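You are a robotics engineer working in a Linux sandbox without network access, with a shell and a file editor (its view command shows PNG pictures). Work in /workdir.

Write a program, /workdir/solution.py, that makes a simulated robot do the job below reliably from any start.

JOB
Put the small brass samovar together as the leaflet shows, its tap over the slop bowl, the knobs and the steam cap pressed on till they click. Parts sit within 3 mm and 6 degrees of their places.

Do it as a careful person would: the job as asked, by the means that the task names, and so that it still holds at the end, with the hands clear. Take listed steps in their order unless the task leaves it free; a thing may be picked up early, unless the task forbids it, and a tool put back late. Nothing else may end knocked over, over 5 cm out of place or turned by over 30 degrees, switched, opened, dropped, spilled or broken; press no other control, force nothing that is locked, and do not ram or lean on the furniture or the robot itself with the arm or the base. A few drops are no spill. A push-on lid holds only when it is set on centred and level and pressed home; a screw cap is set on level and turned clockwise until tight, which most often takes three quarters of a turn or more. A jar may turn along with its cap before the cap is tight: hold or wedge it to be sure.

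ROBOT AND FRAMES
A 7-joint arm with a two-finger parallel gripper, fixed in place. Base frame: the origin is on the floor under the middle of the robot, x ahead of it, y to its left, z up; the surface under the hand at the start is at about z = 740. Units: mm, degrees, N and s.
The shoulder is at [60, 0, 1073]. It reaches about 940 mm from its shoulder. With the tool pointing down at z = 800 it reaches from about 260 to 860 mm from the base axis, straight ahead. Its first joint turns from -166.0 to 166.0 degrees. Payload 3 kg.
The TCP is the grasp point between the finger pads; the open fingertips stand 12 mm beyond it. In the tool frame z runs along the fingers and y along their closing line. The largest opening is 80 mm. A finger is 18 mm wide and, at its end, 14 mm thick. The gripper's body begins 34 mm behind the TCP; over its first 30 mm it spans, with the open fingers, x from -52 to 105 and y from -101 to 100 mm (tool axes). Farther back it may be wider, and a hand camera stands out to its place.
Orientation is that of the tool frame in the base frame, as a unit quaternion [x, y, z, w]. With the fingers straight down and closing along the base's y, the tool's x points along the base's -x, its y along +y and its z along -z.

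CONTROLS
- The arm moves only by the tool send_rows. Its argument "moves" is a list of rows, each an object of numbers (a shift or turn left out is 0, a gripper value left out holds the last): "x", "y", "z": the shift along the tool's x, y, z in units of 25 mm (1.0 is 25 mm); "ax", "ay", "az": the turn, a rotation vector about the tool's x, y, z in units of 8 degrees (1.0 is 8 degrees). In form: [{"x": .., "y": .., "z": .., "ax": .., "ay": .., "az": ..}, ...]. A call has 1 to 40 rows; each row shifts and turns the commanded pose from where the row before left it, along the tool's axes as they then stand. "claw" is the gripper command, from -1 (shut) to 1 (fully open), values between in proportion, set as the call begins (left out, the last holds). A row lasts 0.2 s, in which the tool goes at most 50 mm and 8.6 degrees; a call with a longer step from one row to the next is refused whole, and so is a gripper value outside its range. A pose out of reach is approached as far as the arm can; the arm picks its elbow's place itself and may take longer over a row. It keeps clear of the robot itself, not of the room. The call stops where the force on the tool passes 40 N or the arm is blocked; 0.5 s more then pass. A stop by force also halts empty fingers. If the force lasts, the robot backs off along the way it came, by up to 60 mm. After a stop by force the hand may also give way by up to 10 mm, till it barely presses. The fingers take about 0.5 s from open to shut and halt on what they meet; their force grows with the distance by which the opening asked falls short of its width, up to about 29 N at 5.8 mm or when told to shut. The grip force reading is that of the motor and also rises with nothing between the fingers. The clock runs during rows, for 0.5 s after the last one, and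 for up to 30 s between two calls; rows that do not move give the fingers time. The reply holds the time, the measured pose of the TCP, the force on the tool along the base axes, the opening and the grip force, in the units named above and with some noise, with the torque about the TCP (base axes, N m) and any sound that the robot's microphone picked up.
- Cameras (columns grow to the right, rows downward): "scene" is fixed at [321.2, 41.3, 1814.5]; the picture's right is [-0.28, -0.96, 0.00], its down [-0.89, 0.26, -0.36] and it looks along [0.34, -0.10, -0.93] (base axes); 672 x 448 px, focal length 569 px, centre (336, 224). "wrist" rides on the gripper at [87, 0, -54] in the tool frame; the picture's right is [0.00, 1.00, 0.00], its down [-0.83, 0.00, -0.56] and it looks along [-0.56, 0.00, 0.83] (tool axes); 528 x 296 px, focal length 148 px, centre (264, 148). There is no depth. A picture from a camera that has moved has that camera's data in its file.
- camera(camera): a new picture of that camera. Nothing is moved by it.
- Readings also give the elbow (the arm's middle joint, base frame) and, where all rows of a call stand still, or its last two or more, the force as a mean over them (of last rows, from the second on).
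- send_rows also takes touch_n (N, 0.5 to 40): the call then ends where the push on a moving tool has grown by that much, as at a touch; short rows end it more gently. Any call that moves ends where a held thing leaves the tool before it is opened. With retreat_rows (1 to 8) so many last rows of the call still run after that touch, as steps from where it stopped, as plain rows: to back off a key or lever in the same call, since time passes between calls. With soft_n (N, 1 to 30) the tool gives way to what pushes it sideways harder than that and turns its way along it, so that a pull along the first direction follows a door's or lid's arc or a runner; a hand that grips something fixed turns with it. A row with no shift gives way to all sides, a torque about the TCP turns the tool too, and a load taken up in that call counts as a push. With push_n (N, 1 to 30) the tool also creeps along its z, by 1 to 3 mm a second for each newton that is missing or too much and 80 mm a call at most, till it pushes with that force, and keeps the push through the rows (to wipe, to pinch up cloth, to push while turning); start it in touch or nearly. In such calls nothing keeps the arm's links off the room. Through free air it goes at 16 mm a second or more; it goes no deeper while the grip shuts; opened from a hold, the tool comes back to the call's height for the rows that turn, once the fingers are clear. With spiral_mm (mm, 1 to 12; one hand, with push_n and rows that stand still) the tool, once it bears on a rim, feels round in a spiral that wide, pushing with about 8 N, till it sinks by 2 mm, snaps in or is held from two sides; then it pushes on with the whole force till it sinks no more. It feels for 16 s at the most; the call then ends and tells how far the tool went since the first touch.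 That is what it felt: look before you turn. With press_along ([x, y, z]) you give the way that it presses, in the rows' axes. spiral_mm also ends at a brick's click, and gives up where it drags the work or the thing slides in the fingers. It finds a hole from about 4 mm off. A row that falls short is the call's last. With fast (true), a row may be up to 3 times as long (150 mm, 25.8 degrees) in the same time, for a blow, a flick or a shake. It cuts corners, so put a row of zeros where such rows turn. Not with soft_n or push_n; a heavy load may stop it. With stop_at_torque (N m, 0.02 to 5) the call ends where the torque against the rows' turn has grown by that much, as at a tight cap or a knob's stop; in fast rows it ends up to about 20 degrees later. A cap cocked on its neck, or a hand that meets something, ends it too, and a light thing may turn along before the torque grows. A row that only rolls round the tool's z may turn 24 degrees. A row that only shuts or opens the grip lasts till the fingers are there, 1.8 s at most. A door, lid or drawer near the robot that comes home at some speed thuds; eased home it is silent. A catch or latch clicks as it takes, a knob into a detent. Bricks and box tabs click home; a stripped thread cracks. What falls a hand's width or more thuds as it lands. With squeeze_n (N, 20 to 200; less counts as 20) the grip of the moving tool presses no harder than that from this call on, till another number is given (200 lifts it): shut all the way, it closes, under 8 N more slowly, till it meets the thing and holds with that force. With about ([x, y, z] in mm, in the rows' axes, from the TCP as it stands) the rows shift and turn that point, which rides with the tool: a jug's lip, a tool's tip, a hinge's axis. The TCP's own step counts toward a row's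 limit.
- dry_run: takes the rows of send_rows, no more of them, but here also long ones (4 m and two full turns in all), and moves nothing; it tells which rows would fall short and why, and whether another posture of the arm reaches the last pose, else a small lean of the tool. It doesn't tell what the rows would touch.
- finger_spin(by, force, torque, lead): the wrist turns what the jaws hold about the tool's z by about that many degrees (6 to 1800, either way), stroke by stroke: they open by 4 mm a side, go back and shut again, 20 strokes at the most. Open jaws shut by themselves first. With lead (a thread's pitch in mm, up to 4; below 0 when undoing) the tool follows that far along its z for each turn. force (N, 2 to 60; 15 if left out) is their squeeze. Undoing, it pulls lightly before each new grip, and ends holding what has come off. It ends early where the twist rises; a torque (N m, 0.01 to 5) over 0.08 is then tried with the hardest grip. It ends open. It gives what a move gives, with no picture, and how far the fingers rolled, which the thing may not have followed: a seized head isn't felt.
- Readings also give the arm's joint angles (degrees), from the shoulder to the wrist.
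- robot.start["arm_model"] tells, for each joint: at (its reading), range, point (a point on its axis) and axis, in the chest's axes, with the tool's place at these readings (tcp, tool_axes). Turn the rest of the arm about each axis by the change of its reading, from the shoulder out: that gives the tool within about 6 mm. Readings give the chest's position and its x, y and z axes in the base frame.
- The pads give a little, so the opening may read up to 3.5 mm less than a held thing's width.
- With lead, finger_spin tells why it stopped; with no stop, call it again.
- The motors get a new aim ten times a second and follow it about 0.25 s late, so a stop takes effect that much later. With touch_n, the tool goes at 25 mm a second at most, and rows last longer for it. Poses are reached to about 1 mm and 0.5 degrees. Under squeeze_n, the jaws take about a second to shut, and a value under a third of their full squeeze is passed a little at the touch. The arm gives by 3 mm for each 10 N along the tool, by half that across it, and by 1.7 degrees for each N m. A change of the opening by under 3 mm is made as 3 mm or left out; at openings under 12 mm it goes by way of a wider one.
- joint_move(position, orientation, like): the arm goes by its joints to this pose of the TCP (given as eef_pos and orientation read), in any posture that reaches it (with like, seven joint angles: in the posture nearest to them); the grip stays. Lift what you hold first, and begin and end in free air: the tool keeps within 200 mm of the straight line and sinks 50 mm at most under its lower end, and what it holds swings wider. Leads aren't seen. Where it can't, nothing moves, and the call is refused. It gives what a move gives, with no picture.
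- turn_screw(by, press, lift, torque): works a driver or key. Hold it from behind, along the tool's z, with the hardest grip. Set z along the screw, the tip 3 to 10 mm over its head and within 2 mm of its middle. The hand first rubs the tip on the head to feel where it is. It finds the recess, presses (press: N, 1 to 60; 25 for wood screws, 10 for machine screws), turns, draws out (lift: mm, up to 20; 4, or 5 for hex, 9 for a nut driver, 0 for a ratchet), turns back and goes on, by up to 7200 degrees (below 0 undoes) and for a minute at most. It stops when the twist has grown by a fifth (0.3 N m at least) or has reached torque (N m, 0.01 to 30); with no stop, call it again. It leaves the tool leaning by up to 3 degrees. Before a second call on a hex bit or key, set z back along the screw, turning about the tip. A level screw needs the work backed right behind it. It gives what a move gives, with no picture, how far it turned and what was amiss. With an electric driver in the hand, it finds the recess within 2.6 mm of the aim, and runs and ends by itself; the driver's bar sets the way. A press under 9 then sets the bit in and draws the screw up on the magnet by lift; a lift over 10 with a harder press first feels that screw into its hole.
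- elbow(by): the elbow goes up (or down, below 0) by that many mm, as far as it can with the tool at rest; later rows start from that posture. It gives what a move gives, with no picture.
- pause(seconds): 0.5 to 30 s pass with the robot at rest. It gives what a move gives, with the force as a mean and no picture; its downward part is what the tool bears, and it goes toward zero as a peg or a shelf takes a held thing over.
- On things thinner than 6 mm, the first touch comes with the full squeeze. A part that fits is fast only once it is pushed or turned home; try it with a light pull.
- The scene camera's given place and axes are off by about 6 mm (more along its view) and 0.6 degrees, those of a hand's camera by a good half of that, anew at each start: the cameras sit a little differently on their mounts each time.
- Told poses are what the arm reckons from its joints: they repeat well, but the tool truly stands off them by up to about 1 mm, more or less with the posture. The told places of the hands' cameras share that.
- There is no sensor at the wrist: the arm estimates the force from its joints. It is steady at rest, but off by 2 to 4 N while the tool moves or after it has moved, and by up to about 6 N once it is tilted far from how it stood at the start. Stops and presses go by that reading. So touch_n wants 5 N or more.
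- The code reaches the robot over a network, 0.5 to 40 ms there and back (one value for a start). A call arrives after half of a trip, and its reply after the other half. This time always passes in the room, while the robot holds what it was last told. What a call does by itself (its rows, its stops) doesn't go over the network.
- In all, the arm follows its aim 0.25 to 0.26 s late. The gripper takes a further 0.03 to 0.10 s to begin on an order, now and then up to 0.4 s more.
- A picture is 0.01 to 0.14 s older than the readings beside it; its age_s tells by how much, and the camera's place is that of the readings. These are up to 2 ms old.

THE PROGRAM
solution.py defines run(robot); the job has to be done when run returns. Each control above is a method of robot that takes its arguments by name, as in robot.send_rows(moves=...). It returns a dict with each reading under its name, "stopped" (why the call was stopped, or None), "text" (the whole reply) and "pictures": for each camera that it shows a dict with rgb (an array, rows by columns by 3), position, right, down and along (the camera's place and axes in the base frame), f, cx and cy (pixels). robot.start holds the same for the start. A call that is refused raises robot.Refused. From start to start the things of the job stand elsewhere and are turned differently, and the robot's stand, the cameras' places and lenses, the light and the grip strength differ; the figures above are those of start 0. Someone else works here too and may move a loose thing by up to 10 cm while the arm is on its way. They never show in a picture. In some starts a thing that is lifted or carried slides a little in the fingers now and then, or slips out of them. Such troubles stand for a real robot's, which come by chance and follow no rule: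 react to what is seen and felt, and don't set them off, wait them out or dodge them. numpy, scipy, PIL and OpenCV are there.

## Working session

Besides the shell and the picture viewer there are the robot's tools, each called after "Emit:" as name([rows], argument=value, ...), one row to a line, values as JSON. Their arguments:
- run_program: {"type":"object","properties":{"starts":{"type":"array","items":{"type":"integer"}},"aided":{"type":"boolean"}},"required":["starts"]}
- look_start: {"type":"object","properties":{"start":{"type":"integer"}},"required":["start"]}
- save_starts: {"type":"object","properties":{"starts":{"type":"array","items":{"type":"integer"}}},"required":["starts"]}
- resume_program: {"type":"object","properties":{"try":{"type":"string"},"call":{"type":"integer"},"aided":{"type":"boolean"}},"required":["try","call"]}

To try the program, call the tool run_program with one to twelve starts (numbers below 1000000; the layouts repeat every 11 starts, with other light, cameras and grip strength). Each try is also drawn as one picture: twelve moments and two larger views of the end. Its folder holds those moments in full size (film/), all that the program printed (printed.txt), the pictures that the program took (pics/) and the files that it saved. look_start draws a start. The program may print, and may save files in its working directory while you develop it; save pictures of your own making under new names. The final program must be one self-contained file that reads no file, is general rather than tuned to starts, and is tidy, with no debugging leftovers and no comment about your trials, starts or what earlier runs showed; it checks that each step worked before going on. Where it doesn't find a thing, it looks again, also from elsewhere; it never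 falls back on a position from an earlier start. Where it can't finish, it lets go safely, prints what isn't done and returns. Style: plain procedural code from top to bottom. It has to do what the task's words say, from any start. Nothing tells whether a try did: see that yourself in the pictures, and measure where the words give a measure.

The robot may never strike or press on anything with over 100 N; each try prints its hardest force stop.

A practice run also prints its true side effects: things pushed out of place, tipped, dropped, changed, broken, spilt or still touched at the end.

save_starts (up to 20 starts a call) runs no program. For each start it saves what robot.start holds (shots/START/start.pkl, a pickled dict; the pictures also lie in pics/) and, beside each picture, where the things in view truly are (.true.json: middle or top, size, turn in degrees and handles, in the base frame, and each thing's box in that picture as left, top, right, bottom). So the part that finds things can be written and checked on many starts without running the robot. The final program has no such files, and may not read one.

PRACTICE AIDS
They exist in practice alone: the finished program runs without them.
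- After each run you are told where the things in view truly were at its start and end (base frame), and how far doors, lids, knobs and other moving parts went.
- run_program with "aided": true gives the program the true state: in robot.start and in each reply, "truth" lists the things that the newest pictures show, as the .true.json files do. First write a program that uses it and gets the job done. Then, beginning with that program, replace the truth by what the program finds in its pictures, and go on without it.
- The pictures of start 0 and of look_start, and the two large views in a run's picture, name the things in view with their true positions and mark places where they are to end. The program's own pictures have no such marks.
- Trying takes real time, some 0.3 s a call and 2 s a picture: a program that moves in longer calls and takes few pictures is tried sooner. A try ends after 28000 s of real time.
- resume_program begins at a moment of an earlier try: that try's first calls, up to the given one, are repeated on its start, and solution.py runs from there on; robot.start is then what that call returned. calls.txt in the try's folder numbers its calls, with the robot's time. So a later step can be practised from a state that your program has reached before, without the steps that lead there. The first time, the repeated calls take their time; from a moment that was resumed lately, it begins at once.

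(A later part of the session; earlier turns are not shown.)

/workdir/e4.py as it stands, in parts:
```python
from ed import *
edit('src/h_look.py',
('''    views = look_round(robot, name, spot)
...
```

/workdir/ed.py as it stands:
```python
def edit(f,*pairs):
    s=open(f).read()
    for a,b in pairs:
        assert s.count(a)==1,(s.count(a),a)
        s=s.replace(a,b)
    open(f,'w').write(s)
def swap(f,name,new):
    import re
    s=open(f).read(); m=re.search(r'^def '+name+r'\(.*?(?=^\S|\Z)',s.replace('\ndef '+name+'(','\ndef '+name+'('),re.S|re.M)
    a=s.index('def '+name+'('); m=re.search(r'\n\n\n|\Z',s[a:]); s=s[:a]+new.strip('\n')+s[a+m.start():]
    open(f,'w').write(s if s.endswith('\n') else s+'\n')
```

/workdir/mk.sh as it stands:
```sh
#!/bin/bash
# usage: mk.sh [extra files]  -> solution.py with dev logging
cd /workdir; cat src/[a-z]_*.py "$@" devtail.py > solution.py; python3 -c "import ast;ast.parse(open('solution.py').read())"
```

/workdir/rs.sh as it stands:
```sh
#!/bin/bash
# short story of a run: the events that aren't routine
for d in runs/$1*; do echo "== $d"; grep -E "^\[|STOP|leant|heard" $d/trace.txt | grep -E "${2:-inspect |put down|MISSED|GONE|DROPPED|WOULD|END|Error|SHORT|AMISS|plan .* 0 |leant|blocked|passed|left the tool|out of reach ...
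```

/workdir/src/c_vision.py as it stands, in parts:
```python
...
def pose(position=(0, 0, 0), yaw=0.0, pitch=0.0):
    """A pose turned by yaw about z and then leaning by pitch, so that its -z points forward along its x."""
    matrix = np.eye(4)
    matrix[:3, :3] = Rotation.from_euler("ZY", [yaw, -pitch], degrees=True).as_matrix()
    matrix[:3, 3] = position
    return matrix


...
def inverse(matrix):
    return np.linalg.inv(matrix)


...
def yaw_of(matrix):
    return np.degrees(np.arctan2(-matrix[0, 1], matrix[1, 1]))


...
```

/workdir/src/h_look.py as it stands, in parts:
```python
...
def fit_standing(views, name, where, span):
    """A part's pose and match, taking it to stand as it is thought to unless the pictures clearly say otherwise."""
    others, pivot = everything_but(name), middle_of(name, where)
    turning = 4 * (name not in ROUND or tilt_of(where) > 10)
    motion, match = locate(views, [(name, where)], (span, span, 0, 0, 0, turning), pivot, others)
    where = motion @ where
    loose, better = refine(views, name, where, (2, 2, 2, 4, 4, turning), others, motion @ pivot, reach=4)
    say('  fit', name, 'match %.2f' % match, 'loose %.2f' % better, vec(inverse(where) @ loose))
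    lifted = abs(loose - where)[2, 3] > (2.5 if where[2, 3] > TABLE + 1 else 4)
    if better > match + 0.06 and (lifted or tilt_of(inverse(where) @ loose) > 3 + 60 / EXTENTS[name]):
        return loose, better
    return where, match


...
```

```bash
cd /workdir; python3 - <<'E'
from ed import *
edit('src/h_look.py',('''        return loose, better
    return where, match
''','''        return loose, better
    return where @ pose(yaw=yaw_of(inverse(where) @ loose) * (better > match + 0.06)), match
'''))
E
./mk.sh; cp -r src src_v6
```

```text
(no output)
```

Emit:
run_program(starts=[28,35,36,37,38,39,40,41,42,43], aided=true)

```text
start 28: the program ran to its end; ended at 835 s after 446 calls; force stops 0; side effects: none; picture: runs/036_start28/film.png
truly, at the start (base frame, mm): samovar stand middle [756.0, -12.0, 753.0], turned -91.0 degrees; slop bowl middle [620.0, 121.0, 753.0], turned -82.0 degrees; ash cup middle [628.0, 247.0, 751.0], turned -94.0 degrees; draught collar middle [489.0, 246.0, 762.0], turned -67.0 degrees; fire grate middle [498.0, 382.0, 751.0], turned -72.0 degrees; samovar body middle [786.0, 225.0, 788.0], turned -80.0 degrees; fire tube middle [831.0, 391.0, 808.0], turned -107.0 degrees; tap key middle [526.0, 17.0, 772.0], turned -114.0 degrees; rim ring middle [805.0, -186.0, 748.0], turned -95.0 degrees; brass lid middle [834.0, -335.0, 753.0], turned -113.0 degrees; samovar crown middle [671.0, -145.0, 760.0], turned -95.0 degrees; flowered teapot middle [657.0, -260.0, 768.0], turned -101.0 degrees; leaf sieve middle [705.0, -403.0, 760.0], turned -69.0 degrees; china lid middle [484.0, -274.0, 754.0], turned -125.0 degrees; lid knob middle [577.0, -126.0, 751.0], turned -67.0 degrees; lid knob middle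 [573.0, -205.0, 751.0], turned -97.0 degrees
truly, at the end (base frame, mm): samovar stand middle [756.0, -12.0, 753.0], turned -91.0 degrees; slop bowl middle [689.0, -10.0, 757.0], turned -110.0 degrees; draught collar middle [793.0, -14.0, 778.0], turned -98.0 degrees; samovar body middle [767.0, -13.0, 838.0], turned -91.0 degrees; tap key middle [709.0, -12.0, 842.0], turned -91.0 degrees; rim ring middle [793.0, -12.0, 887.0], turned -156.0 degrees; brass lid middle [793.0, -13.0, 903.0], turned -90.0 degrees; samovar crown middle [793.0, -14.0, 936.0], turned -127.0 degrees; flowered teapot middle [794.0, -14.0, 974.0], turned -91.0 degrees; leaf sieve middle [794.0, -14.0, 992.0], turned -41.0 degrees; china lid middle [794.0, -14.0, 1019.0], turned -96.0 degrees; lid knob middle [793.0, -54.0, 912.0], turned -143.0 degrees; lid knob middle [793.0, 28.0, 912.0], turned -145.0 degrees; key block middle [526.0, 17.0, 753.0], turned -114.0 degrees

start 35: the program ran to its end; ended at 1435 s after 684 calls; force stops 0; side effects: none; picture: runs/036_start35/film.png
truly, at the start (base frame, mm): samovar stand middle [771.0, -14.0, 753.0], turned -92.0 degrees; slop bowl middle [531.0, 26.0, 753.0], turned -62.0 degrees; ash cup middle [503.0, 168.0, 751.0], turned -87.0 degrees; draught collar middle [536.0, 309.0, 762.0], turned -99.0 degrees; fire grate middle [499.0, 399.0, 751.0], turned -126.0 degrees; samovar body middle [738.0, 225.0, 788.0], turned -87.0 degrees; fire tube middle [898.0, 268.0, 808.0], turned -101.0 degrees; tap key middle [591.0, -123.0, 772.0], turned -81.0 degrees; rim ring middle [831.0, -190.0, 748.0], turned -82.0 degrees; brass lid middle [802.0, -343.0, 753.0], turned -80.0 degrees; samovar crown middle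 [698.0, -146.0, 760.0], turned -89.0 degrees; flowered teapot middle [656.0, -285.0, 768.0], turned -91.0 degrees; leaf sieve middle [683.0, -389.0, 760.0], turned -81.0 degrees; china lid middle [497.0, -283.0, 754.0], turned -67.0 degrees; lid knob middle [497.0, -100.0, 751.0], turned -126.0 degrees; lid knob middle [534.0, -222.0, 751.0], turned -94.0 degrees
truly, at the end (base frame, mm): samovar stand middle [771.0, -13.0, 753.0], turned -92.0 degrees; slop bowl middle [703.0, -10.0, 757.0], turned -64.0 degrees; draught collar middle [807.0, -14.0, 778.0], turned -130.0 degrees; samovar body middle [781.0, -14.0, 838.0], turned -92.0 degrees; tap key middle [723.0, -11.0, 842.0], turned -91.0 degrees; rim ring middle [807.0, -16.0, 887.0], turned -69.0 degrees; brass lid middle [807.0, -16.0, 903.0], turned -94.0 degrees; samovar crown middle [806.0, -15.0, 936.0], turned -89.0 degrees; flowered teapot middle [806.0, -15.0, 974.0], turned -92.0 degrees; leaf sieve middle [806.0, -14.0, 992.0], turned -52.0 degrees; china lid middle [805.0, -15.0, 1019.0], turned -38.0 degrees; lid knob middle [804.0, -57.0, 912.0], turned 173.0 degrees; lid knob middle [810.0, 25.0, 912.0], turned -19.0 degrees; key block middle [591.0, -122.0, 753.0], turned -81.0 degrees
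Not done: slop bowl

start 36: the program ran to its end; ended at 742 s after 415 calls; force stops 0; side effects: none; picture: runs/036_start36/film.png
truly, at the start (base frame, mm): samovar stand middle [751.0, 9.0, 753.0], turned -87.0 degrees; slop bowl middle [570.0, 50.0, 753.0], turned -83.0 degrees; ash cup middle [670.0, 196.0, 751.0], turned -93.0 degrees; draught collar middle [511.0, 278.0, 762.0], turned -102.0 degrees; fire grate middle [641.0, 348.0, 751.0], turned -67.0 degrees; samovar body middle [817.0, 228.0, 788.0], turned -98.0 degrees; fire tube middle [697.0, 420.0, 808.0], turned -101.0 degrees; tap key middle [568.0, -79.0, 772.0], turned -112.0 degrees; rim ring middle [845.0, -158.0, 748.0], turned -100.0 degrees; brass lid middle [839.0, -352.0, 753.0], turned -105.0 degrees; samovar crown middle [705.0, -131.0, 760.0], turned -88.0 degrees; flowered teapot middle [698.0, -272.0, 768.0], turned -100.0 degrees; leaf sieve middle [703.0, -416.0, 760.0], turned -119.0 degrees; china lid middle [475.0, -342.0, 754.0], turned -63.0 degrees; lid knob middle [554.0, -140.0, 751.0], turned -95.0 degrees; lid knob middle [573.0, -287.0, 751.0], turned -75.0 degrees
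truly, at the end (base frame, mm): samovar stand middle [751.0, 9.0, 753.0], turned -87.0 degrees; slop bowl middle [683.0, 5.0, 757.0], turned -80.0 degrees; draught collar middle [788.0, 11.0, 778.0], turned -130.0 degrees; samovar body middle [761.0, 10.0, 838.0], turned -88.0 degrees; tap key middle [704.0, 8.0, 842.0], turned -90.0 degrees; rim ring middle [787.0, 12.0, 887.0], turned -157.0 degrees; brass lid middle [786.0, 13.0, 903.0], turned -85.0 degrees; samovar crown middle [786.0, 13.0, 936.0], turned -101.0 degrees; flowered teapot middle [786.0, 12.0, 974.0], turned -88.0 degrees; leaf sieve middle [786.0, 11.0, 992.0], turned -86.0 degrees; china lid middle [787.0, 11.0, 1019.0], turned -16.0 degrees; lid knob middle [783.0, 54.0, 912.0], turned 73.0 degrees; lid knob middle [789.0, -28.0, 912.0], turned -132.0 degrees; key block middle [568.0, -79.0, 753.0], turned -112.0 degrees

start 37: the program ran to its end; ended at 712 s after 395 calls; force stops 0; side effects: none; picture: runs/036_start37/film.png
truly, at the start (base frame, mm): samovar stand middle [713.0, 12.0, 753.0], turned -90.0 degrees; slop bowl middle [534.0, 46.0, 753.0], turned -121.0 degrees; ash cup middle [550.0, 252.0, 751.0], turned -117.0 degrees; draught collar middle [465.0, 250.0, 762.0], turned -129.0 degrees; fire grate middle [574.0, 439.0, 751.0], turned -67.0 degrees; samovar body middle [753.0, 223.0, 788.0], turned -85.0 degrees; fire tube middle [844.0, 364.0, 808.0], turned -93.0 degrees; tap key middle [534.0, -87.0, 772.0], turned -118.0 degrees; rim ring middle [840.0, -166.0, 748.0], turned -87.0 degrees; brass lid middle [834.0, -345.0, 753.0], turned -88.0 degrees; samovar crown middle [630.0, -126.0, 760.0], turned -60.0 degrees; flowered teapot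 middle [705.0, -257.0, 768.0], turned -87.0 degrees; leaf sieve middle [674.0, -432.0, 760.0], turned -105.0 degrees; china lid middle [533.0, -387.0, 754.0], turned -84.0 degrees; lid knob middle [628.0, -224.0, 751.0], turned -82.0 degrees; lid knob middle [484.0, -168.0, 751.0], turned -109.0 degrees
truly, at the end (base frame, mm): samovar stand middle [713.0, 12.0, 753.0], turned -90.0 degrees; slop bowl middle [645.0, 11.0, 757.0], turned -120.0 degrees; draught collar middle [749.0, 12.0, 778.0], turned -158.0 degrees; samovar body middle [723.0, 12.0, 838.0], turned -91.0 degrees; tap key middle [665.0, 13.0, 842.0], turned -92.0 degrees; rim ring middle [748.0, 12.0, 887.0], turned -144.0 degrees; brass lid middle [748.0, 13.0, 903.0], turned -91.0 degrees; samovar crown middle [749.0, 12.0, 936.0], turned -45.0 degrees; flowered teapot middle [750.0, 13.0, 974.0], turned -90.0 degrees; leaf sieve middle [750.0, 11.0, 992.0], turned -76.0 degrees; china lid middle [749.0, 11.0, 1019.0], turned -39.0 degrees; lid knob middle [747.0, -28.0, 912.0], turned -157.0 degrees; lid knob middle [748.0, 54.0, 912.0], turned -170.0 degrees; key block middle [534.0, -87.0, 753.0], turned -118.0 degrees

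start 38: the program ran to its end; ended at 715 s after 391 calls; force stops 0; side effects: none; picture: runs/036_start38/film.png
truly, at the start (base frame, mm): samovar stand middle [693.0, 6.0, 753.0], turned -92.0 degrees; slop bowl middle [527.0, 55.0, 753.0], turned -68.0 degrees; ash cup middle [611.0, 184.0, 751.0], turned -119.0 degrees; draught collar middle [486.0, 268.0, 762.0], turned -78.0 degrees; fire grate middle [637.0, 361.0, 751.0], turned -92.0 degrees; samovar body middle [759.0, 207.0, 788.0], turned -110.0 degrees; fire tube middle [750.0, 437.0, 808.0], turned -88.0 degrees; tap key middle [513.0, -41.0, 772.0], turned -84.0 degrees; rim ring middle [825.0, -171.0, 748.0], turned -104.0 degrees; brass lid middle [856.0, -336.0, 753.0], turned -98.0 degrees; samovar crown middle [644.0, -133.0, 760.0], turned -92.0 degrees; flowered teapot middle [649.0, -249.0, 768.0], turned -88.0 degrees; leaf sieve middle [709.0, -427.0, 760.0], turned -121.0 degrees; china lid middle [461.0, -360.0, 754.0], turned -64.0 degrees; lid knob middle [543.0, -229.0, 751.0], turned -88.0 degrees; lid knob middle [479.0, -174.0, 751.0], turned -106.0 degrees
truly, at the end (base frame, mm): samovar stand middle [693.0, 6.0, 753.0], turned -92.0 degrees; slop bowl middle [624.0, 9.0, 757.0], turned -26.0 degrees; draught collar middle [729.0, 5.0, 778.0], turned -110.0 degrees; samovar body middle [703.0, 5.0, 838.0], turned -92.0 degrees; tap key middle [645.0, 7.0, 842.0], turned -92.0 degrees; rim ring middle [728.0, 4.0, 887.0], turned -167.0 degrees; brass lid middle [728.0, 4.0, 903.0], turned -94.0 degrees; samovar crown middle [728.0, 3.0, 936.0], turned -141.0 degrees; flowered teapot middle [728.0, 3.0, 974.0], turned -93.0 degrees; leaf sieve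 middle [727.0, 3.0, 992.0], turned -94.0 degrees; china lid middle [728.0, 4.0, 1019.0], turned -19.0 degrees; lid knob middle [725.0, -37.0, 912.0], turned -150.0 degrees; lid knob middle [730.0, 45.0, 912.0], turned -4.0 degrees; key block middle [513.0, -41.0, 753.0], turned -84.0 degrees

start 39: the program ran to its end; ended at 730 s after 391 calls; force stops 0; side effects: none; picture: runs/036_start39/film.png
truly, at the start (base frame, mm): samovar stand middle [756.0, -12.0, 753.0], turned -91.0 degrees; slop bowl middle [620.0, 121.0, 753.0], turned -82.0 degrees; ash cup middle [628.0, 247.0, 751.0], turned -94.0 degrees; draught collar middle [489.0, 246.0, 762.0], turned -67.0 degrees; fire grate middle [498.0, 382.0, 751.0], turned -72.0 degrees; samovar body middle [786.0, 225.0, 788.0], turned -80.0 degrees; fire tube middle [831.0, 391.0, 808.0], turned -107.0 degrees; tap key middle [526.0, 17.0, 772.0], turned -114.0 degrees; rim ring middle [805.0, -186.0, 748.0], turned -95.0 degrees; brass lid middle [834.0, -335.0, 753.0], turned -113.0 degrees; samovar crown middle [671.0, -145.0, 760.0], turned -95.0 degrees; flowered teapot middle [657.0, -260.0, 768.0], turned -101.0 degrees; leaf sieve middle [705.0, -403.0, 760.0], turned -69.0 degrees; china lid middle [484.0, -274.0, 754.0], turned -125.0 degrees; lid knob middle [577.0, -126.0, 751.0], turned -67.0 degrees; lid knob middle [573.0, -205.0, 751.0], turned -97.0 degrees
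truly, at the end (base frame, mm): samovar stand middle [756.0, -12.0, 753.0], turned -91.0 degrees; slop bowl middle [688.0, -11.0, 757.0], turned -98.0 degrees; draught collar middle [792.0, -13.0, 778.0], turned -97.0 degrees; samovar body middle [765.0, -13.0, 838.0], turned -90.0 degrees; tap key middle [707.0, -13.0, 842.0], turned -90.0 degrees; rim ring middle [791.0, -14.0, 887.0], turned -80.0 degrees; brass lid middle [790.0, -14.0, 903.0], turned -91.0 degrees; samovar crown middle [791.0, -12.0, 936.0], turned -127.0 degrees; flowered teapot middle [792.0, -12.0, 974.0], turned -91.0 degrees; leaf sieve middle [792.0, -13.0, 992.0], turned -40.0 degrees; china lid middle [791.0, -13.0, 1019.0], turned -96.0 degrees; lid knob middle [790.0, -55.0, 912.0], turned 22.0 degrees; lid knob middle [791.0, 27.0, 912.0], turned -8.0 degrees; key block middle [526.0, 17.0, 753.0], turned -114.0 degrees

start 40: the program ran to its end; ended at 714 s after 388 calls; force stops 0; side effects: none; picture: runs/036_start40/film.png
truly, at the start (base frame, mm): samovar stand middle [745.0, 4.0, 753.0], turned -88.0 degrees; slop bowl middle [542.0, 121.0, 753.0], turned -114.0 degrees; ash cup middle [636.0, 200.0, 751.0], turned -72.0 degrees; draught collar middle [524.0, 323.0, 762.0], turned -69.0 degrees; fire grate middle [569.0, 410.0, 751.0], turned -63.0 degrees; samovar body middle [792.0, 227.0, 788.0], turned -79.0 degrees; fire tube middle [709.0, 390.0, 808.0], turned -65.0 degrees; tap key middle [515.0, -47.0, 772.0], turned -103.0 degrees; rim ring middle [835.0, -212.0, 748.0], turned -78.0 degrees; brass lid middle [836.0, -355.0, 753.0], turned -86.0 degrees; samovar crown middle [628.0, -123.0, 760.0], turned -98.0 degrees; flowered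 teapot middle [655.0, -256.0, 768.0], turned -94.0 degrees; leaf sieve middle [700.0, -397.0, 760.0], turned -119.0 degrees; china lid middle [522.0, -350.0, 754.0], turned -114.0 degrees; lid knob middle [543.0, -142.0, 751.0], turned -80.0 degrees; lid knob middle [485.0, -150.0, 751.0], turned -98.0 degrees
truly, at the end (base frame, mm): samovar stand middle [745.0, 4.0, 753.0], turned -88.0 degrees; slop bowl middle [678.0, 2.0, 757.0], turned -127.0 degrees; draught collar middle [782.0, 6.0, 778.0], turned -98.0 degrees; samovar body middle [756.0, 5.0, 838.0], turned -88.0 degrees; tap key middle [698.0, 3.0, 842.0], turned -89.0 degrees; rim ring middle [781.0, 5.0, 887.0], turned 164.0 degrees; brass lid middle [781.0, 4.0, 903.0], turned -88.0 degrees; samovar crown middle [781.0, 5.0, 936.0], turned -80.0 degrees; flowered teapot middle [781.0, 5.0, 974.0], turned -89.0 degrees; leaf sieve middle [780.0, 4.0, 992.0], turned -86.0 degrees; china lid middle [780.0, 5.0, 1019.0], turned -82.0 degrees; lid knob middle [779.0, 45.0, 912.0], turned -138.0 degrees; lid knob middle [782.0, -37.0, 912.0], turned -6.0 degrees; key block middle [515.0, -47.0, 753.0], turned -103.0 degrees

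start 41: the program ran to its end; ended at 528 s after 238 calls; force stops 0; side effects: none; picture: runs/036_start41/film.png
truly, at the start (base frame, mm): samovar stand middle [719.0, 13.0, 753.0], turned -89.0 degrees; slop bowl middle [539.0, 113.0, 753.0], turned -84.0 degrees; ash cup middle [526.0, 233.0, 751.0], turned -70.0 degrees; draught collar middle [606.0, 319.0, 762.0], turned -62.0 degrees; fire grate middle [707.0, 448.0, 751.0], turned -62.0 degrees; samovar body middle [771.0, 222.0, 788.0], turned -109.0 degrees; fire tube middle [696.0, 371.0, 808.0], turned -110.0 degrees; tap key middle [525.0, -20.0, 772.0], turned -94.0 degrees; rim ring middle [842.0, -151.0, 748.0], turned -63.0 degrees; brass lid middle [815.0, -335.0, 753.0], turned -56.0 degrees; samovar crown middle [676.0, -108.0, 760.0], turned -82.0 degrees; flowered teapot middle [664.0, -251.0, 768.0], turned -104.0 degrees; leaf sieve middle [658.0, -362.0, 760.0], turned -83.0 degrees; china lid middle [487.0, -298.0, 754.0], turned -96.0 degrees; lid knob middle [575.0, -165.0, 751.0], turned -59.0 degrees; lid knob middle [575.0, -275.0, 751.0], turned -112.0 degrees
truly, at the end (base frame, mm): samovar stand middle [719.0, 13.0, 753.0], turned -89.0 degrees; slop bowl middle [651.0, 12.0, 757.0], turned -98.0 degrees; ash cup middle [755.0, 14.0, 767.0], turned -90.0 degrees; draught collar middle [755.0, 14.0, 778.0], turned -91.0 degrees; fire grate middle [715.0, 443.0, 752.0], turned -57.0 degrees; samovar body middle [771.0, 222.0, 788.0], turned -109.0 degrees; fire tube middle [696.0, 371.0, 808.0], turned -110.0 degrees; tap key middle [525.0, -20.0, 772.0], turned -94.0 degrees; rim ring middle [842.0, -151.0, 748.0], turned -63.0 degrees; brass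 lid middle [815.0, -335.0, 753.0], turned -56.0 degrees; samovar crown middle [676.0, -108.0, 760.0], turned -82.0 degrees; flowered teapot middle [664.0, -251.0, 768.0], turned -104.0 degrees; leaf sieve middle [658.0, -362.0, 760.0], turned -83.0 degrees; china lid middle [487.0, -298.0, 754.0], turned -96.0 degrees; lid knob middle [575.0, -165.0, 751.0], turned -59.0 degrees; lid knob middle [575.0, -275.0, 751.0], turned -112.0 degrees
Not done: grate, body, key, tube, ring, lid, steam cap, knob, second knob, crown, teapot, sieve, china lid

start 42: the program ran to its end; ended at 764 s after 417 calls; force stops 0; side effects: none; picture: runs/036_start42/film.png
truly, at the start (base frame, mm): samovar stand middle [740.0, 10.0, 753.0], turned -86.0 degrees; slop bowl middle [543.0, 4.0, 753.0], turned -89.0 degrees; ash cup middle [471.0, 168.0, 751.0], turned -56.0 degrees; draught collar middle [491.0, 296.0, 762.0], turned -84.0 degrees; fire grate middle [630.0, 315.0, 751.0], turned -70.0 degrees; samovar body middle [808.0, 222.0, 788.0], turned -118.0 degrees; fire tube middle [732.0, 431.0, 808.0], turned -122.0 degrees; tap key middle [569.0, -74.0, 772.0], turned -97.0 degrees; rim ring middle [849.0, -149.0, 748.0], turned -99.0 degrees; brass lid middle [798.0, -339.0, 753.0], turned -88.0 degrees; samovar crown middle [697.0, -141.0, 760.0], turned -85.0 degrees; flowered teapot middle [668.0, -259.0, 768.0], turned -95.0 degrees; leaf sieve middle [671.0, -374.0, 760.0], turned -80.0 degrees; china lid middle [557.0, -400.0, 754.0], turned -79.0 degrees; lid knob middle [499.0, -110.0, 751.0], turned -60.0 degrees; lid knob middle [629.0, -147.0, 751.0], turned -88.0 degrees
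truly, at the end (base frame, mm): samovar stand middle [740.0, 10.0, 753.0], turned -86.0 degrees; slop bowl middle [673.0, 5.0, 757.0], turned -55.0 degrees; draught collar middle [777.0, 13.0, 778.0], turned -109.0 degrees; samovar body middle [751.0, 11.0, 838.0], turned -86.0 degrees; tap key middle [692.0, 7.0, 842.0], turned -86.0 degrees; rim ring middle [776.0, 12.0, 887.0], turned 116.0 degrees; brass lid middle [776.0, 12.0, 903.0], turned -85.0 degrees; samovar crown middle [775.0, 12.0, 936.0], turned -96.0 degrees; flowered teapot middle [775.0, 12.0, 974.0], turned -87.0 degrees; leaf sieve middle [774.0, 12.0, 992.0], turned -45.0 degrees; china lid middle [775.0, 12.0, 1019.0], turned -30.0 degrees; lid knob middle [772.0, 53.0, 912.0], turned -131.0 degrees; lid knob middle [779.0, -29.0, 912.0], turned -129.0 degrees; key block middle [569.0, -74.0, 753.0], turned -97.0 degrees

start 43: the program ran to its end; ended at 716 s after 397 calls; force stops 0; side effects: none; picture: runs/036_start43/film.png
truly, at the start (base frame, mm): samovar stand middle [724.0, 15.0, 753.0], turned -90.0 degrees; slop bowl middle [568.0, 62.0, 753.0], turned -100.0 degrees; ash cup middle [631.0, 195.0, 751.0], turned -92.0 degrees; draught collar middle [539.0, 305.0, 762.0], turned -119.0 degrees; fire grate middle [632.0, 406.0, 751.0], turned -88.0 degrees; samovar body middle [776.0, 198.0, 788.0], turned -95.0 degrees; fire tube middle [810.0, 391.0, 808.0], turned -127.0 degrees; tap key middle [527.0, -41.0, 772.0], turned -82.0 degrees; rim ring middle [802.0, -167.0, 748.0], turned -82.0 degrees; brass lid middle [804.0, -375.0, 753.0], turned -80.0 degrees; samovar crown middle [688.0, -118.0, 760.0], turned -92.0 degrees; flowered teapot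 middle [672.0, -247.0, 768.0], turned -88.0 degrees; leaf sieve middle [694.0, -386.0, 760.0], turned -112.0 degrees; china lid middle [580.0, -386.0, 754.0], turned -56.0 degrees; lid knob middle [466.0, -84.0, 751.0], turned -121.0 degrees; lid knob middle [621.0, -147.0, 751.0], turned -63.0 degrees
truly, at the end (base frame, mm): samovar stand middle [724.0, 15.0, 753.0], turned -90.0 degrees; slop bowl middle [656.0, 15.0, 757.0], turned -115.0 degrees; draught collar middle [760.0, 15.0, 778.0], turned -119.0 degrees; samovar body middle [735.0, 16.0, 838.0], turned -90.0 degrees; tap key middle [677.0, 16.0, 842.0], turned -90.0 degrees; rim ring middle [761.0, 16.0, 887.0], turned -82.0 degrees; brass lid middle [761.0, 16.0, 903.0], turned -90.0 degrees; samovar crown middle [761.0, 16.0, 936.0], turned -138.0 degrees; flowered teapot middle [760.0, 15.0, 974.0], turned -90.0 degrees; leaf sieve middle [760.0, 15.0, 992.0], turned -82.0 degrees; china lid middle [761.0, 15.0, 1019.0], turned -26.0 degrees; lid knob middle [761.0, 57.0, 912.0], turned -30.0 degrees; lid knob middle [761.0, -25.0, 912.0], turned -123.0 degrees; key block middle [527.0, -41.0, 753.0], turned -82.0 degrees
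```

```bash
cd /workdir; W=125 ./rs.sh '036_start[34][15]' 'inspect |put down|MISSED|GONE|DROPPED|WOULD|END|Error|SHORT|AMISS|RESEAT|TILTED|pressed F|blocked|passed|out of reach|plan .* 0 |review slop' | grep -v elbow | head -70;  W=125 ./rs.sh '036_*' 'inspect |put down|MISSED|GONE|DROPPED|WOULD|Error|SHORT|AMISS|RESEAT|TILTED|pressed F|blocked|passed|out of reach' | grep -v elbow | awk '/^==/{p=($2!~/start(35|41)/)} p'
```

```text
== runs/036_start35
[23] DROPPED ash cup [530.4 151.5 764.3] yaw -2 tilt 0
[37] inspect ash cup at [504. 167.3 749.4] 0.83 [503.8 167.6 740. ] t0 d0 TRUE [504.0, 167.0, 751.0] t0
[215] RESEAT lid
[413] review slop bowl [1.8 3.1 0. 0. 0. -1.3] match 0.42 err [0.2 0.1 0. ]
[420] inspect slop bowl at [703.5 -10.1 757.5] 0.64 [703.2 -9.9 744. ] t0 d0 TRUE [703.0, -10.0, 757.0] t0
[420] AMISS slop bowl
[420] RESEAT slop bowl
[420] plan slop bowl 0 []
[420] plan slop bowl 0 []
[431] inspect slop bowl at [918.5 99.8 763.4] 0.17 [942.9 153.7 758.2] t68 d-126 TRUE [703.0, -10.0, 757.0] t0
[440] inspect slop bowl at [701.6 -13. 757.5] 0.68 [703.3 -9.7 744. ] t0 d0 TRUE [703.0, -10.0, 757.0] t0
[440] RESEAT slop bowl
[440] plan slop bowl 0 []
[440] plan slop bowl 0 []
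[453] inspect slop bowl at [701.6 -13. 757.5] 0.65 [703.3 -9.9 744. ] t0 d0 TRUE [703.0, -10.0, 757.0] t0
[453] RESEAT slop bowl
[453] plan slop bowl 0 []
[453] plan slop bowl 0 []
[464] inspect slop bowl at [922.1 100. 763.4] 0.20 [941.5 40.5 758.2] t68 d106 TRUE [703.0, -10.0, 757.0] t0
[473] inspect slop bowl at [701.6 -13. 757.5] 0.66 [703.2 -10. 744. ] t0 d0 TRUE [703.0, -10.0, 757.0] t0
[473] RESEAT slop bowl
[473] plan slop bowl 0 []
[473] plan slop bowl 0 []
[484] inspect slop bowl at [921.9 100.5 763.4] 0.23 [950.1 62.3 759.6] t79 d-116 TRUE [703.0, -10.0, 757.0] t0
[493] inspect slop bowl at [701.6 -13. 757.5] 0.64 [703. -9.8 744. ] t0 d0 TRUE [703.0, -10.0, 757.0] t0
[493] RESEAT slop bowl
[493] plan slop bowl 0 []
[493] plan slop bowl 0 []
[506] inspect slop bowl at [701.6 -13. 757.5] 0.67 [703.2 -9.8 744. ] t0 d0 TRUE [703.0, -10.0, 757.0] t0
[506] RESEAT slop bowl
[506] plan slop bowl 0 []
[506] plan slop bowl 0 []
[517] inspect slop bowl at [922.2 -131.8 763.4] 0.44 [959. -141. 764.8] t79 d84 TRUE [703.0, -10.0, 757.0] t0
[526] inspect slop bowl at [701.6 -13. 757.5] 0.68 [703.1 -9.7 744. ] t0 d0 TRUE [703.0, -10.0, 757.0] t0
[526] RESEAT slop bowl
[526] plan slop bowl 0 []
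[526] plan slop bowl 0 []
[537] inspect slop bowl at [919.7 -136. 753.5] 0.40 [965.1 -131.9 758.2] t68 d-159 TRUE [703.0, -10.0, 757.0] t0
[544] inspect slop bowl at [916.3 100.5 763.4] 0.18 [948.1 113.9 758.2] t68 d145 TRUE [703.0, -10.0, 757.0] t0
[552] inspect slop bowl at [701.6 -13. 757.5] 0.69 [703.2 -10. 744. ] t0 d0 TRUE [703.0, -10.0, 757.0] t0
[552] RESEAT slop bowl
[552] plan slop bowl 0 []
[552] plan slop bowl 0 []
[563] inspect slop bowl at [921.9 100.2 763.4] 0.22 [953.1 55.9 758.2] t68 d-152 TRUE [703.0, -10.0, 757.0] t0
[572] inspect slop bowl at [701.6 -13. 757.5] 0.68 [703.1 -9.7 744. ] t0 d0 TRUE [703.0, -10.0, 757.0] t0
[572] RESEAT slop bowl
[572] plan slop bowl 0 []
[572] plan slop bowl 0 []
[584] inspect slop bowl at [919.9 -136. 753.5] 0.39 [964.9 -129.9 758.2] t68 d-161 TRUE [703.0, -10.0, 757.0] t0
[591] inspect slop bowl at [918.4 99.6 763.4] 0.23 [949.7 61.2 757.7] t77 d-114 TRUE [703.0, -10.0, 757.0] t0
[599] inspect slop bowl at [701.6 -13. 757.5] 0.66 [703.2 -9.7 744. ] t0 d0 TRUE [703.0, -10.0, 757.0] t0
[599] RESEAT slop bowl
[599] plan slop bowl 0 []
[599] plan slop bowl 0 []
[610] inspect slop bowl at [917.5 103.3 763.4] 0.18 [948.3 113.8 758.2] t68 d149 TRUE [703.0, -10.0, 757.0] t0
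[619] inspect slop bowl at [701.6 -13. 757.5] 0.66 [703.3 -9.8 744. ] t0 d0 TRUE [703.0, -10.0, 757.0] t0
[619] RESEAT slop bowl
[619] plan slop bowl 0 []
[619] plan slop bowl 0 []
[632] inspect slop bowl at [701.6 -13. 757.5] 0.66 [703. -10. 744.] t0 d0 TRUE [703.0, -10.0, 757.0] t0
[632] RESEAT slop bowl
[632] plan slop bowl 0 []
[632] plan slop bowl 0 []
[643] inspect slop bowl at [928.7 99.1 763.4] 0.23 [949.3 61.1 757.1] t77 d-112 TRUE [703.0, -10.0, 757.0] t0
[650] inspect slop bowl at [912.1 -132.3 763.4] 0.40 [962.6 -141.1 758.2] t68 d134 TRUE [703.0, -10.0, 757.0] t0
[659] inspect slop bowl at [701.6 -13. 757.5] 0.65 [703.3 -9.8 744. ] t0 d0 TRUE [703.0, -10.0, 757.0] t0
[684] END built 15 pictures 231 cpu 178
== runs/036_start41
[24] DROPPED ash cup [566.5 208.1 763.4] yaw -4 tilt 0
== runs/036_start28
[41] DROPPED slop bowl [639.9 74.6 764.5] yaw -7 tilt 0
[53] inspect slop bowl at [631.6 84.5 753.5] 0.70 [631.3 85.3 740. ] t0 d0 TRUE [632.0, 84.0, 753.0] t0
== runs/036_start36
[190] RESEAT lid
== runs/036_start37
== runs/036_start38
== runs/036_start39
== runs/036_start40
== runs/036_start42
[15] GONE ['ash cup']
[29] inspect ash cup at [438.3 107.2 749.4] 0.78 [438.6 107.2 740. ] t0 d0 TRUE [438.0, 107.0, 751.0] t0
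== runs/036_start43
```

```bash
cd /workdir && ls && wc -l src/*.py && W=125 ./rs.sh 036_start41 'inspect |put down|MISSED|GONE|DROPPED|WOULD|END|Error|SHORT|AMISS|RESEAT|TILTED|pressed F|blocked|passed|out of reach|plan .* 0 ' | grep -v elbow | head -80
```

```text
b1.py
ba.py
base0.py
cls15.pkl
cls23.pkl
corr.pkl
dev.py
devtail.py
e1.py
e2.py
e3.py
e4.py
ed.py
ep.pkl
extra.py
gb2.py
gba.py
gba1.pkl
gba2.pkl
gba3.pkl
grid.py
hist.py
lib.py
mk.sh
mkres.py
ml.py
mont.py
mounts.pkl
o1.txt
o2.txt
pics
pv.py
res12.pkl
res35.pkl
resx.pkl
rs.sh
runs
sheet.py
shots
solution.py
src
src_v1
src_v2
src_v3
src_v4
src_v5
src_v6
start0
t1.py
t10.py
t11.py
t12.py
t13.py
t14.py
t15.py
t16.py
t17.py
t18.py
t19.py
t2.py
t20.py
t21.py
t22.py
t23.py
t24.py
t25.py
t26.py
t27.py
t28.py
t29.py
t3.py
t30.py
t31.py
t32.py
t33.py
t34.py
t35.py
t36.py
t37.py
t38.py
t39.py
t4.py
t40.py
t41.py
t42.py
t43.py
t44.py
t45.py
t5.py
t6.py
t7.py
t8.py
t9.py
tc.sh
tr.sh
truth15.pkl
tune.py
x0.py
x1.py
x2.py
x3.py
x4.py
x5.py
x6.py
   22 src/a_head.py
  113 src/b_models.py
  207 src/c_vision.py
  144 src/d_fit.py
  266 src/e_find.py
  117 src/f_motion.py
  200 src/g_plan.py
  230 src/h_look.py
  213 src/i_take.py
  246 src/j_job.py
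 1758 total
== runs/036_start41
[24] DROPPED ash cup [566.5 208.1 763.4] yaw -4 tilt 0
[39] inspect ash cup at [538. 225.3 749.4] 0.90 [537.4 225.7 740. ] t0 d0 TRUE [538.0, 226.0, 751.0] t0
[106] DROPPED grate [696.3 456.7 894.5] yaw -0 tilt 0
[118] inspect grate at [713.8 442.1 744.1] 0.87 [714.4 442.2 740. ] t0 d0 TRUE [715.0, 443.0, 752.0] t0
[118] plan grate 0 []
[118] plan grate 0 []
[129] inspect grate at [714.1 442.3 744.1] 0.85 [714.2 442.2 740. ] t0 d0 TRUE [715.0, 443.0, 752.0] t0
[129] plan grate 0 []
[129] plan grate 0 []
[140] inspect grate at [714. 442.3 744.1] 0.87 [714.1 442.3 740. ] t0 d0 TRUE [715.0, 443.0, 752.0] t0
[140] plan grate 0 []
[140] plan grate 0 []
[151] inspect grate at [714.1 442.3 744.1] 0.90 [714.4 442.1 740. ] t0 d0 TRUE [715.0, 443.0, 752.0] t0
[151] plan grate 0 []
[151] plan grate 0 []
[162] inspect grate at [713.9 442.4 744.1] 0.86 [714. 442.4 740. ] t0 d0 TRUE [715.0, 443.0, 752.0] t0
[162] plan grate 0 []
[162] plan grate 0 []
[173] inspect grate at [714. 442.6 744.1] 0.89 [714.4 442.3 740. ] t0 d0 TRUE [715.0, 443.0, 752.0] t0
[173] plan grate 0 []
[173] plan grate 0 []
[183] inspect grate at [714.3 442.3 744.1] 0.86 [714.2 442.2 740. ] t0 d0 TRUE [715.0, 443.0, 752.0] t0
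[183] plan grate 0 []
[183] plan grate 0 []
[193] inspect grate at [714.1 442. 744.1] 0.85 [714.2 442.1 740. ] t0 d0 TRUE [715.0, 443.0, 752.0] t0
[193] plan grate 0 []
[193] plan grate 0 []
[204] inspect grate at [714.2 442.3 744.1] 0.86 [714.1 442.4 740. ] t0 d0 TRUE [715.0, 443.0, 752.0] t0
[204] plan grate 0 []
[204] plan grate 0 []
[215] inspect grate at [714.2 442.1 744.1] 0.87 [714.3 442.2 740. ] t0 d0 TRUE [715.0, 443.0, 752.0] t0
[215] plan grate 0 []
[215] plan grate 0 []
[226] inspect grate at [713.9 442.3 744.1] 0.89 [714.2 442.4 740. ] t0 d0 TRUE [715.0, 443.0, 752.0] t0
[226] plan grate 0 []
[226] plan grate 0 []
[237] inspect grate at [714. 442.3 744.1] 0.89 [714.2 442.2 740. ] t0 d0 TRUE [715.0, 443.0, 752.0] t0
[238] END built 3 pictures 92 cpu 129
```

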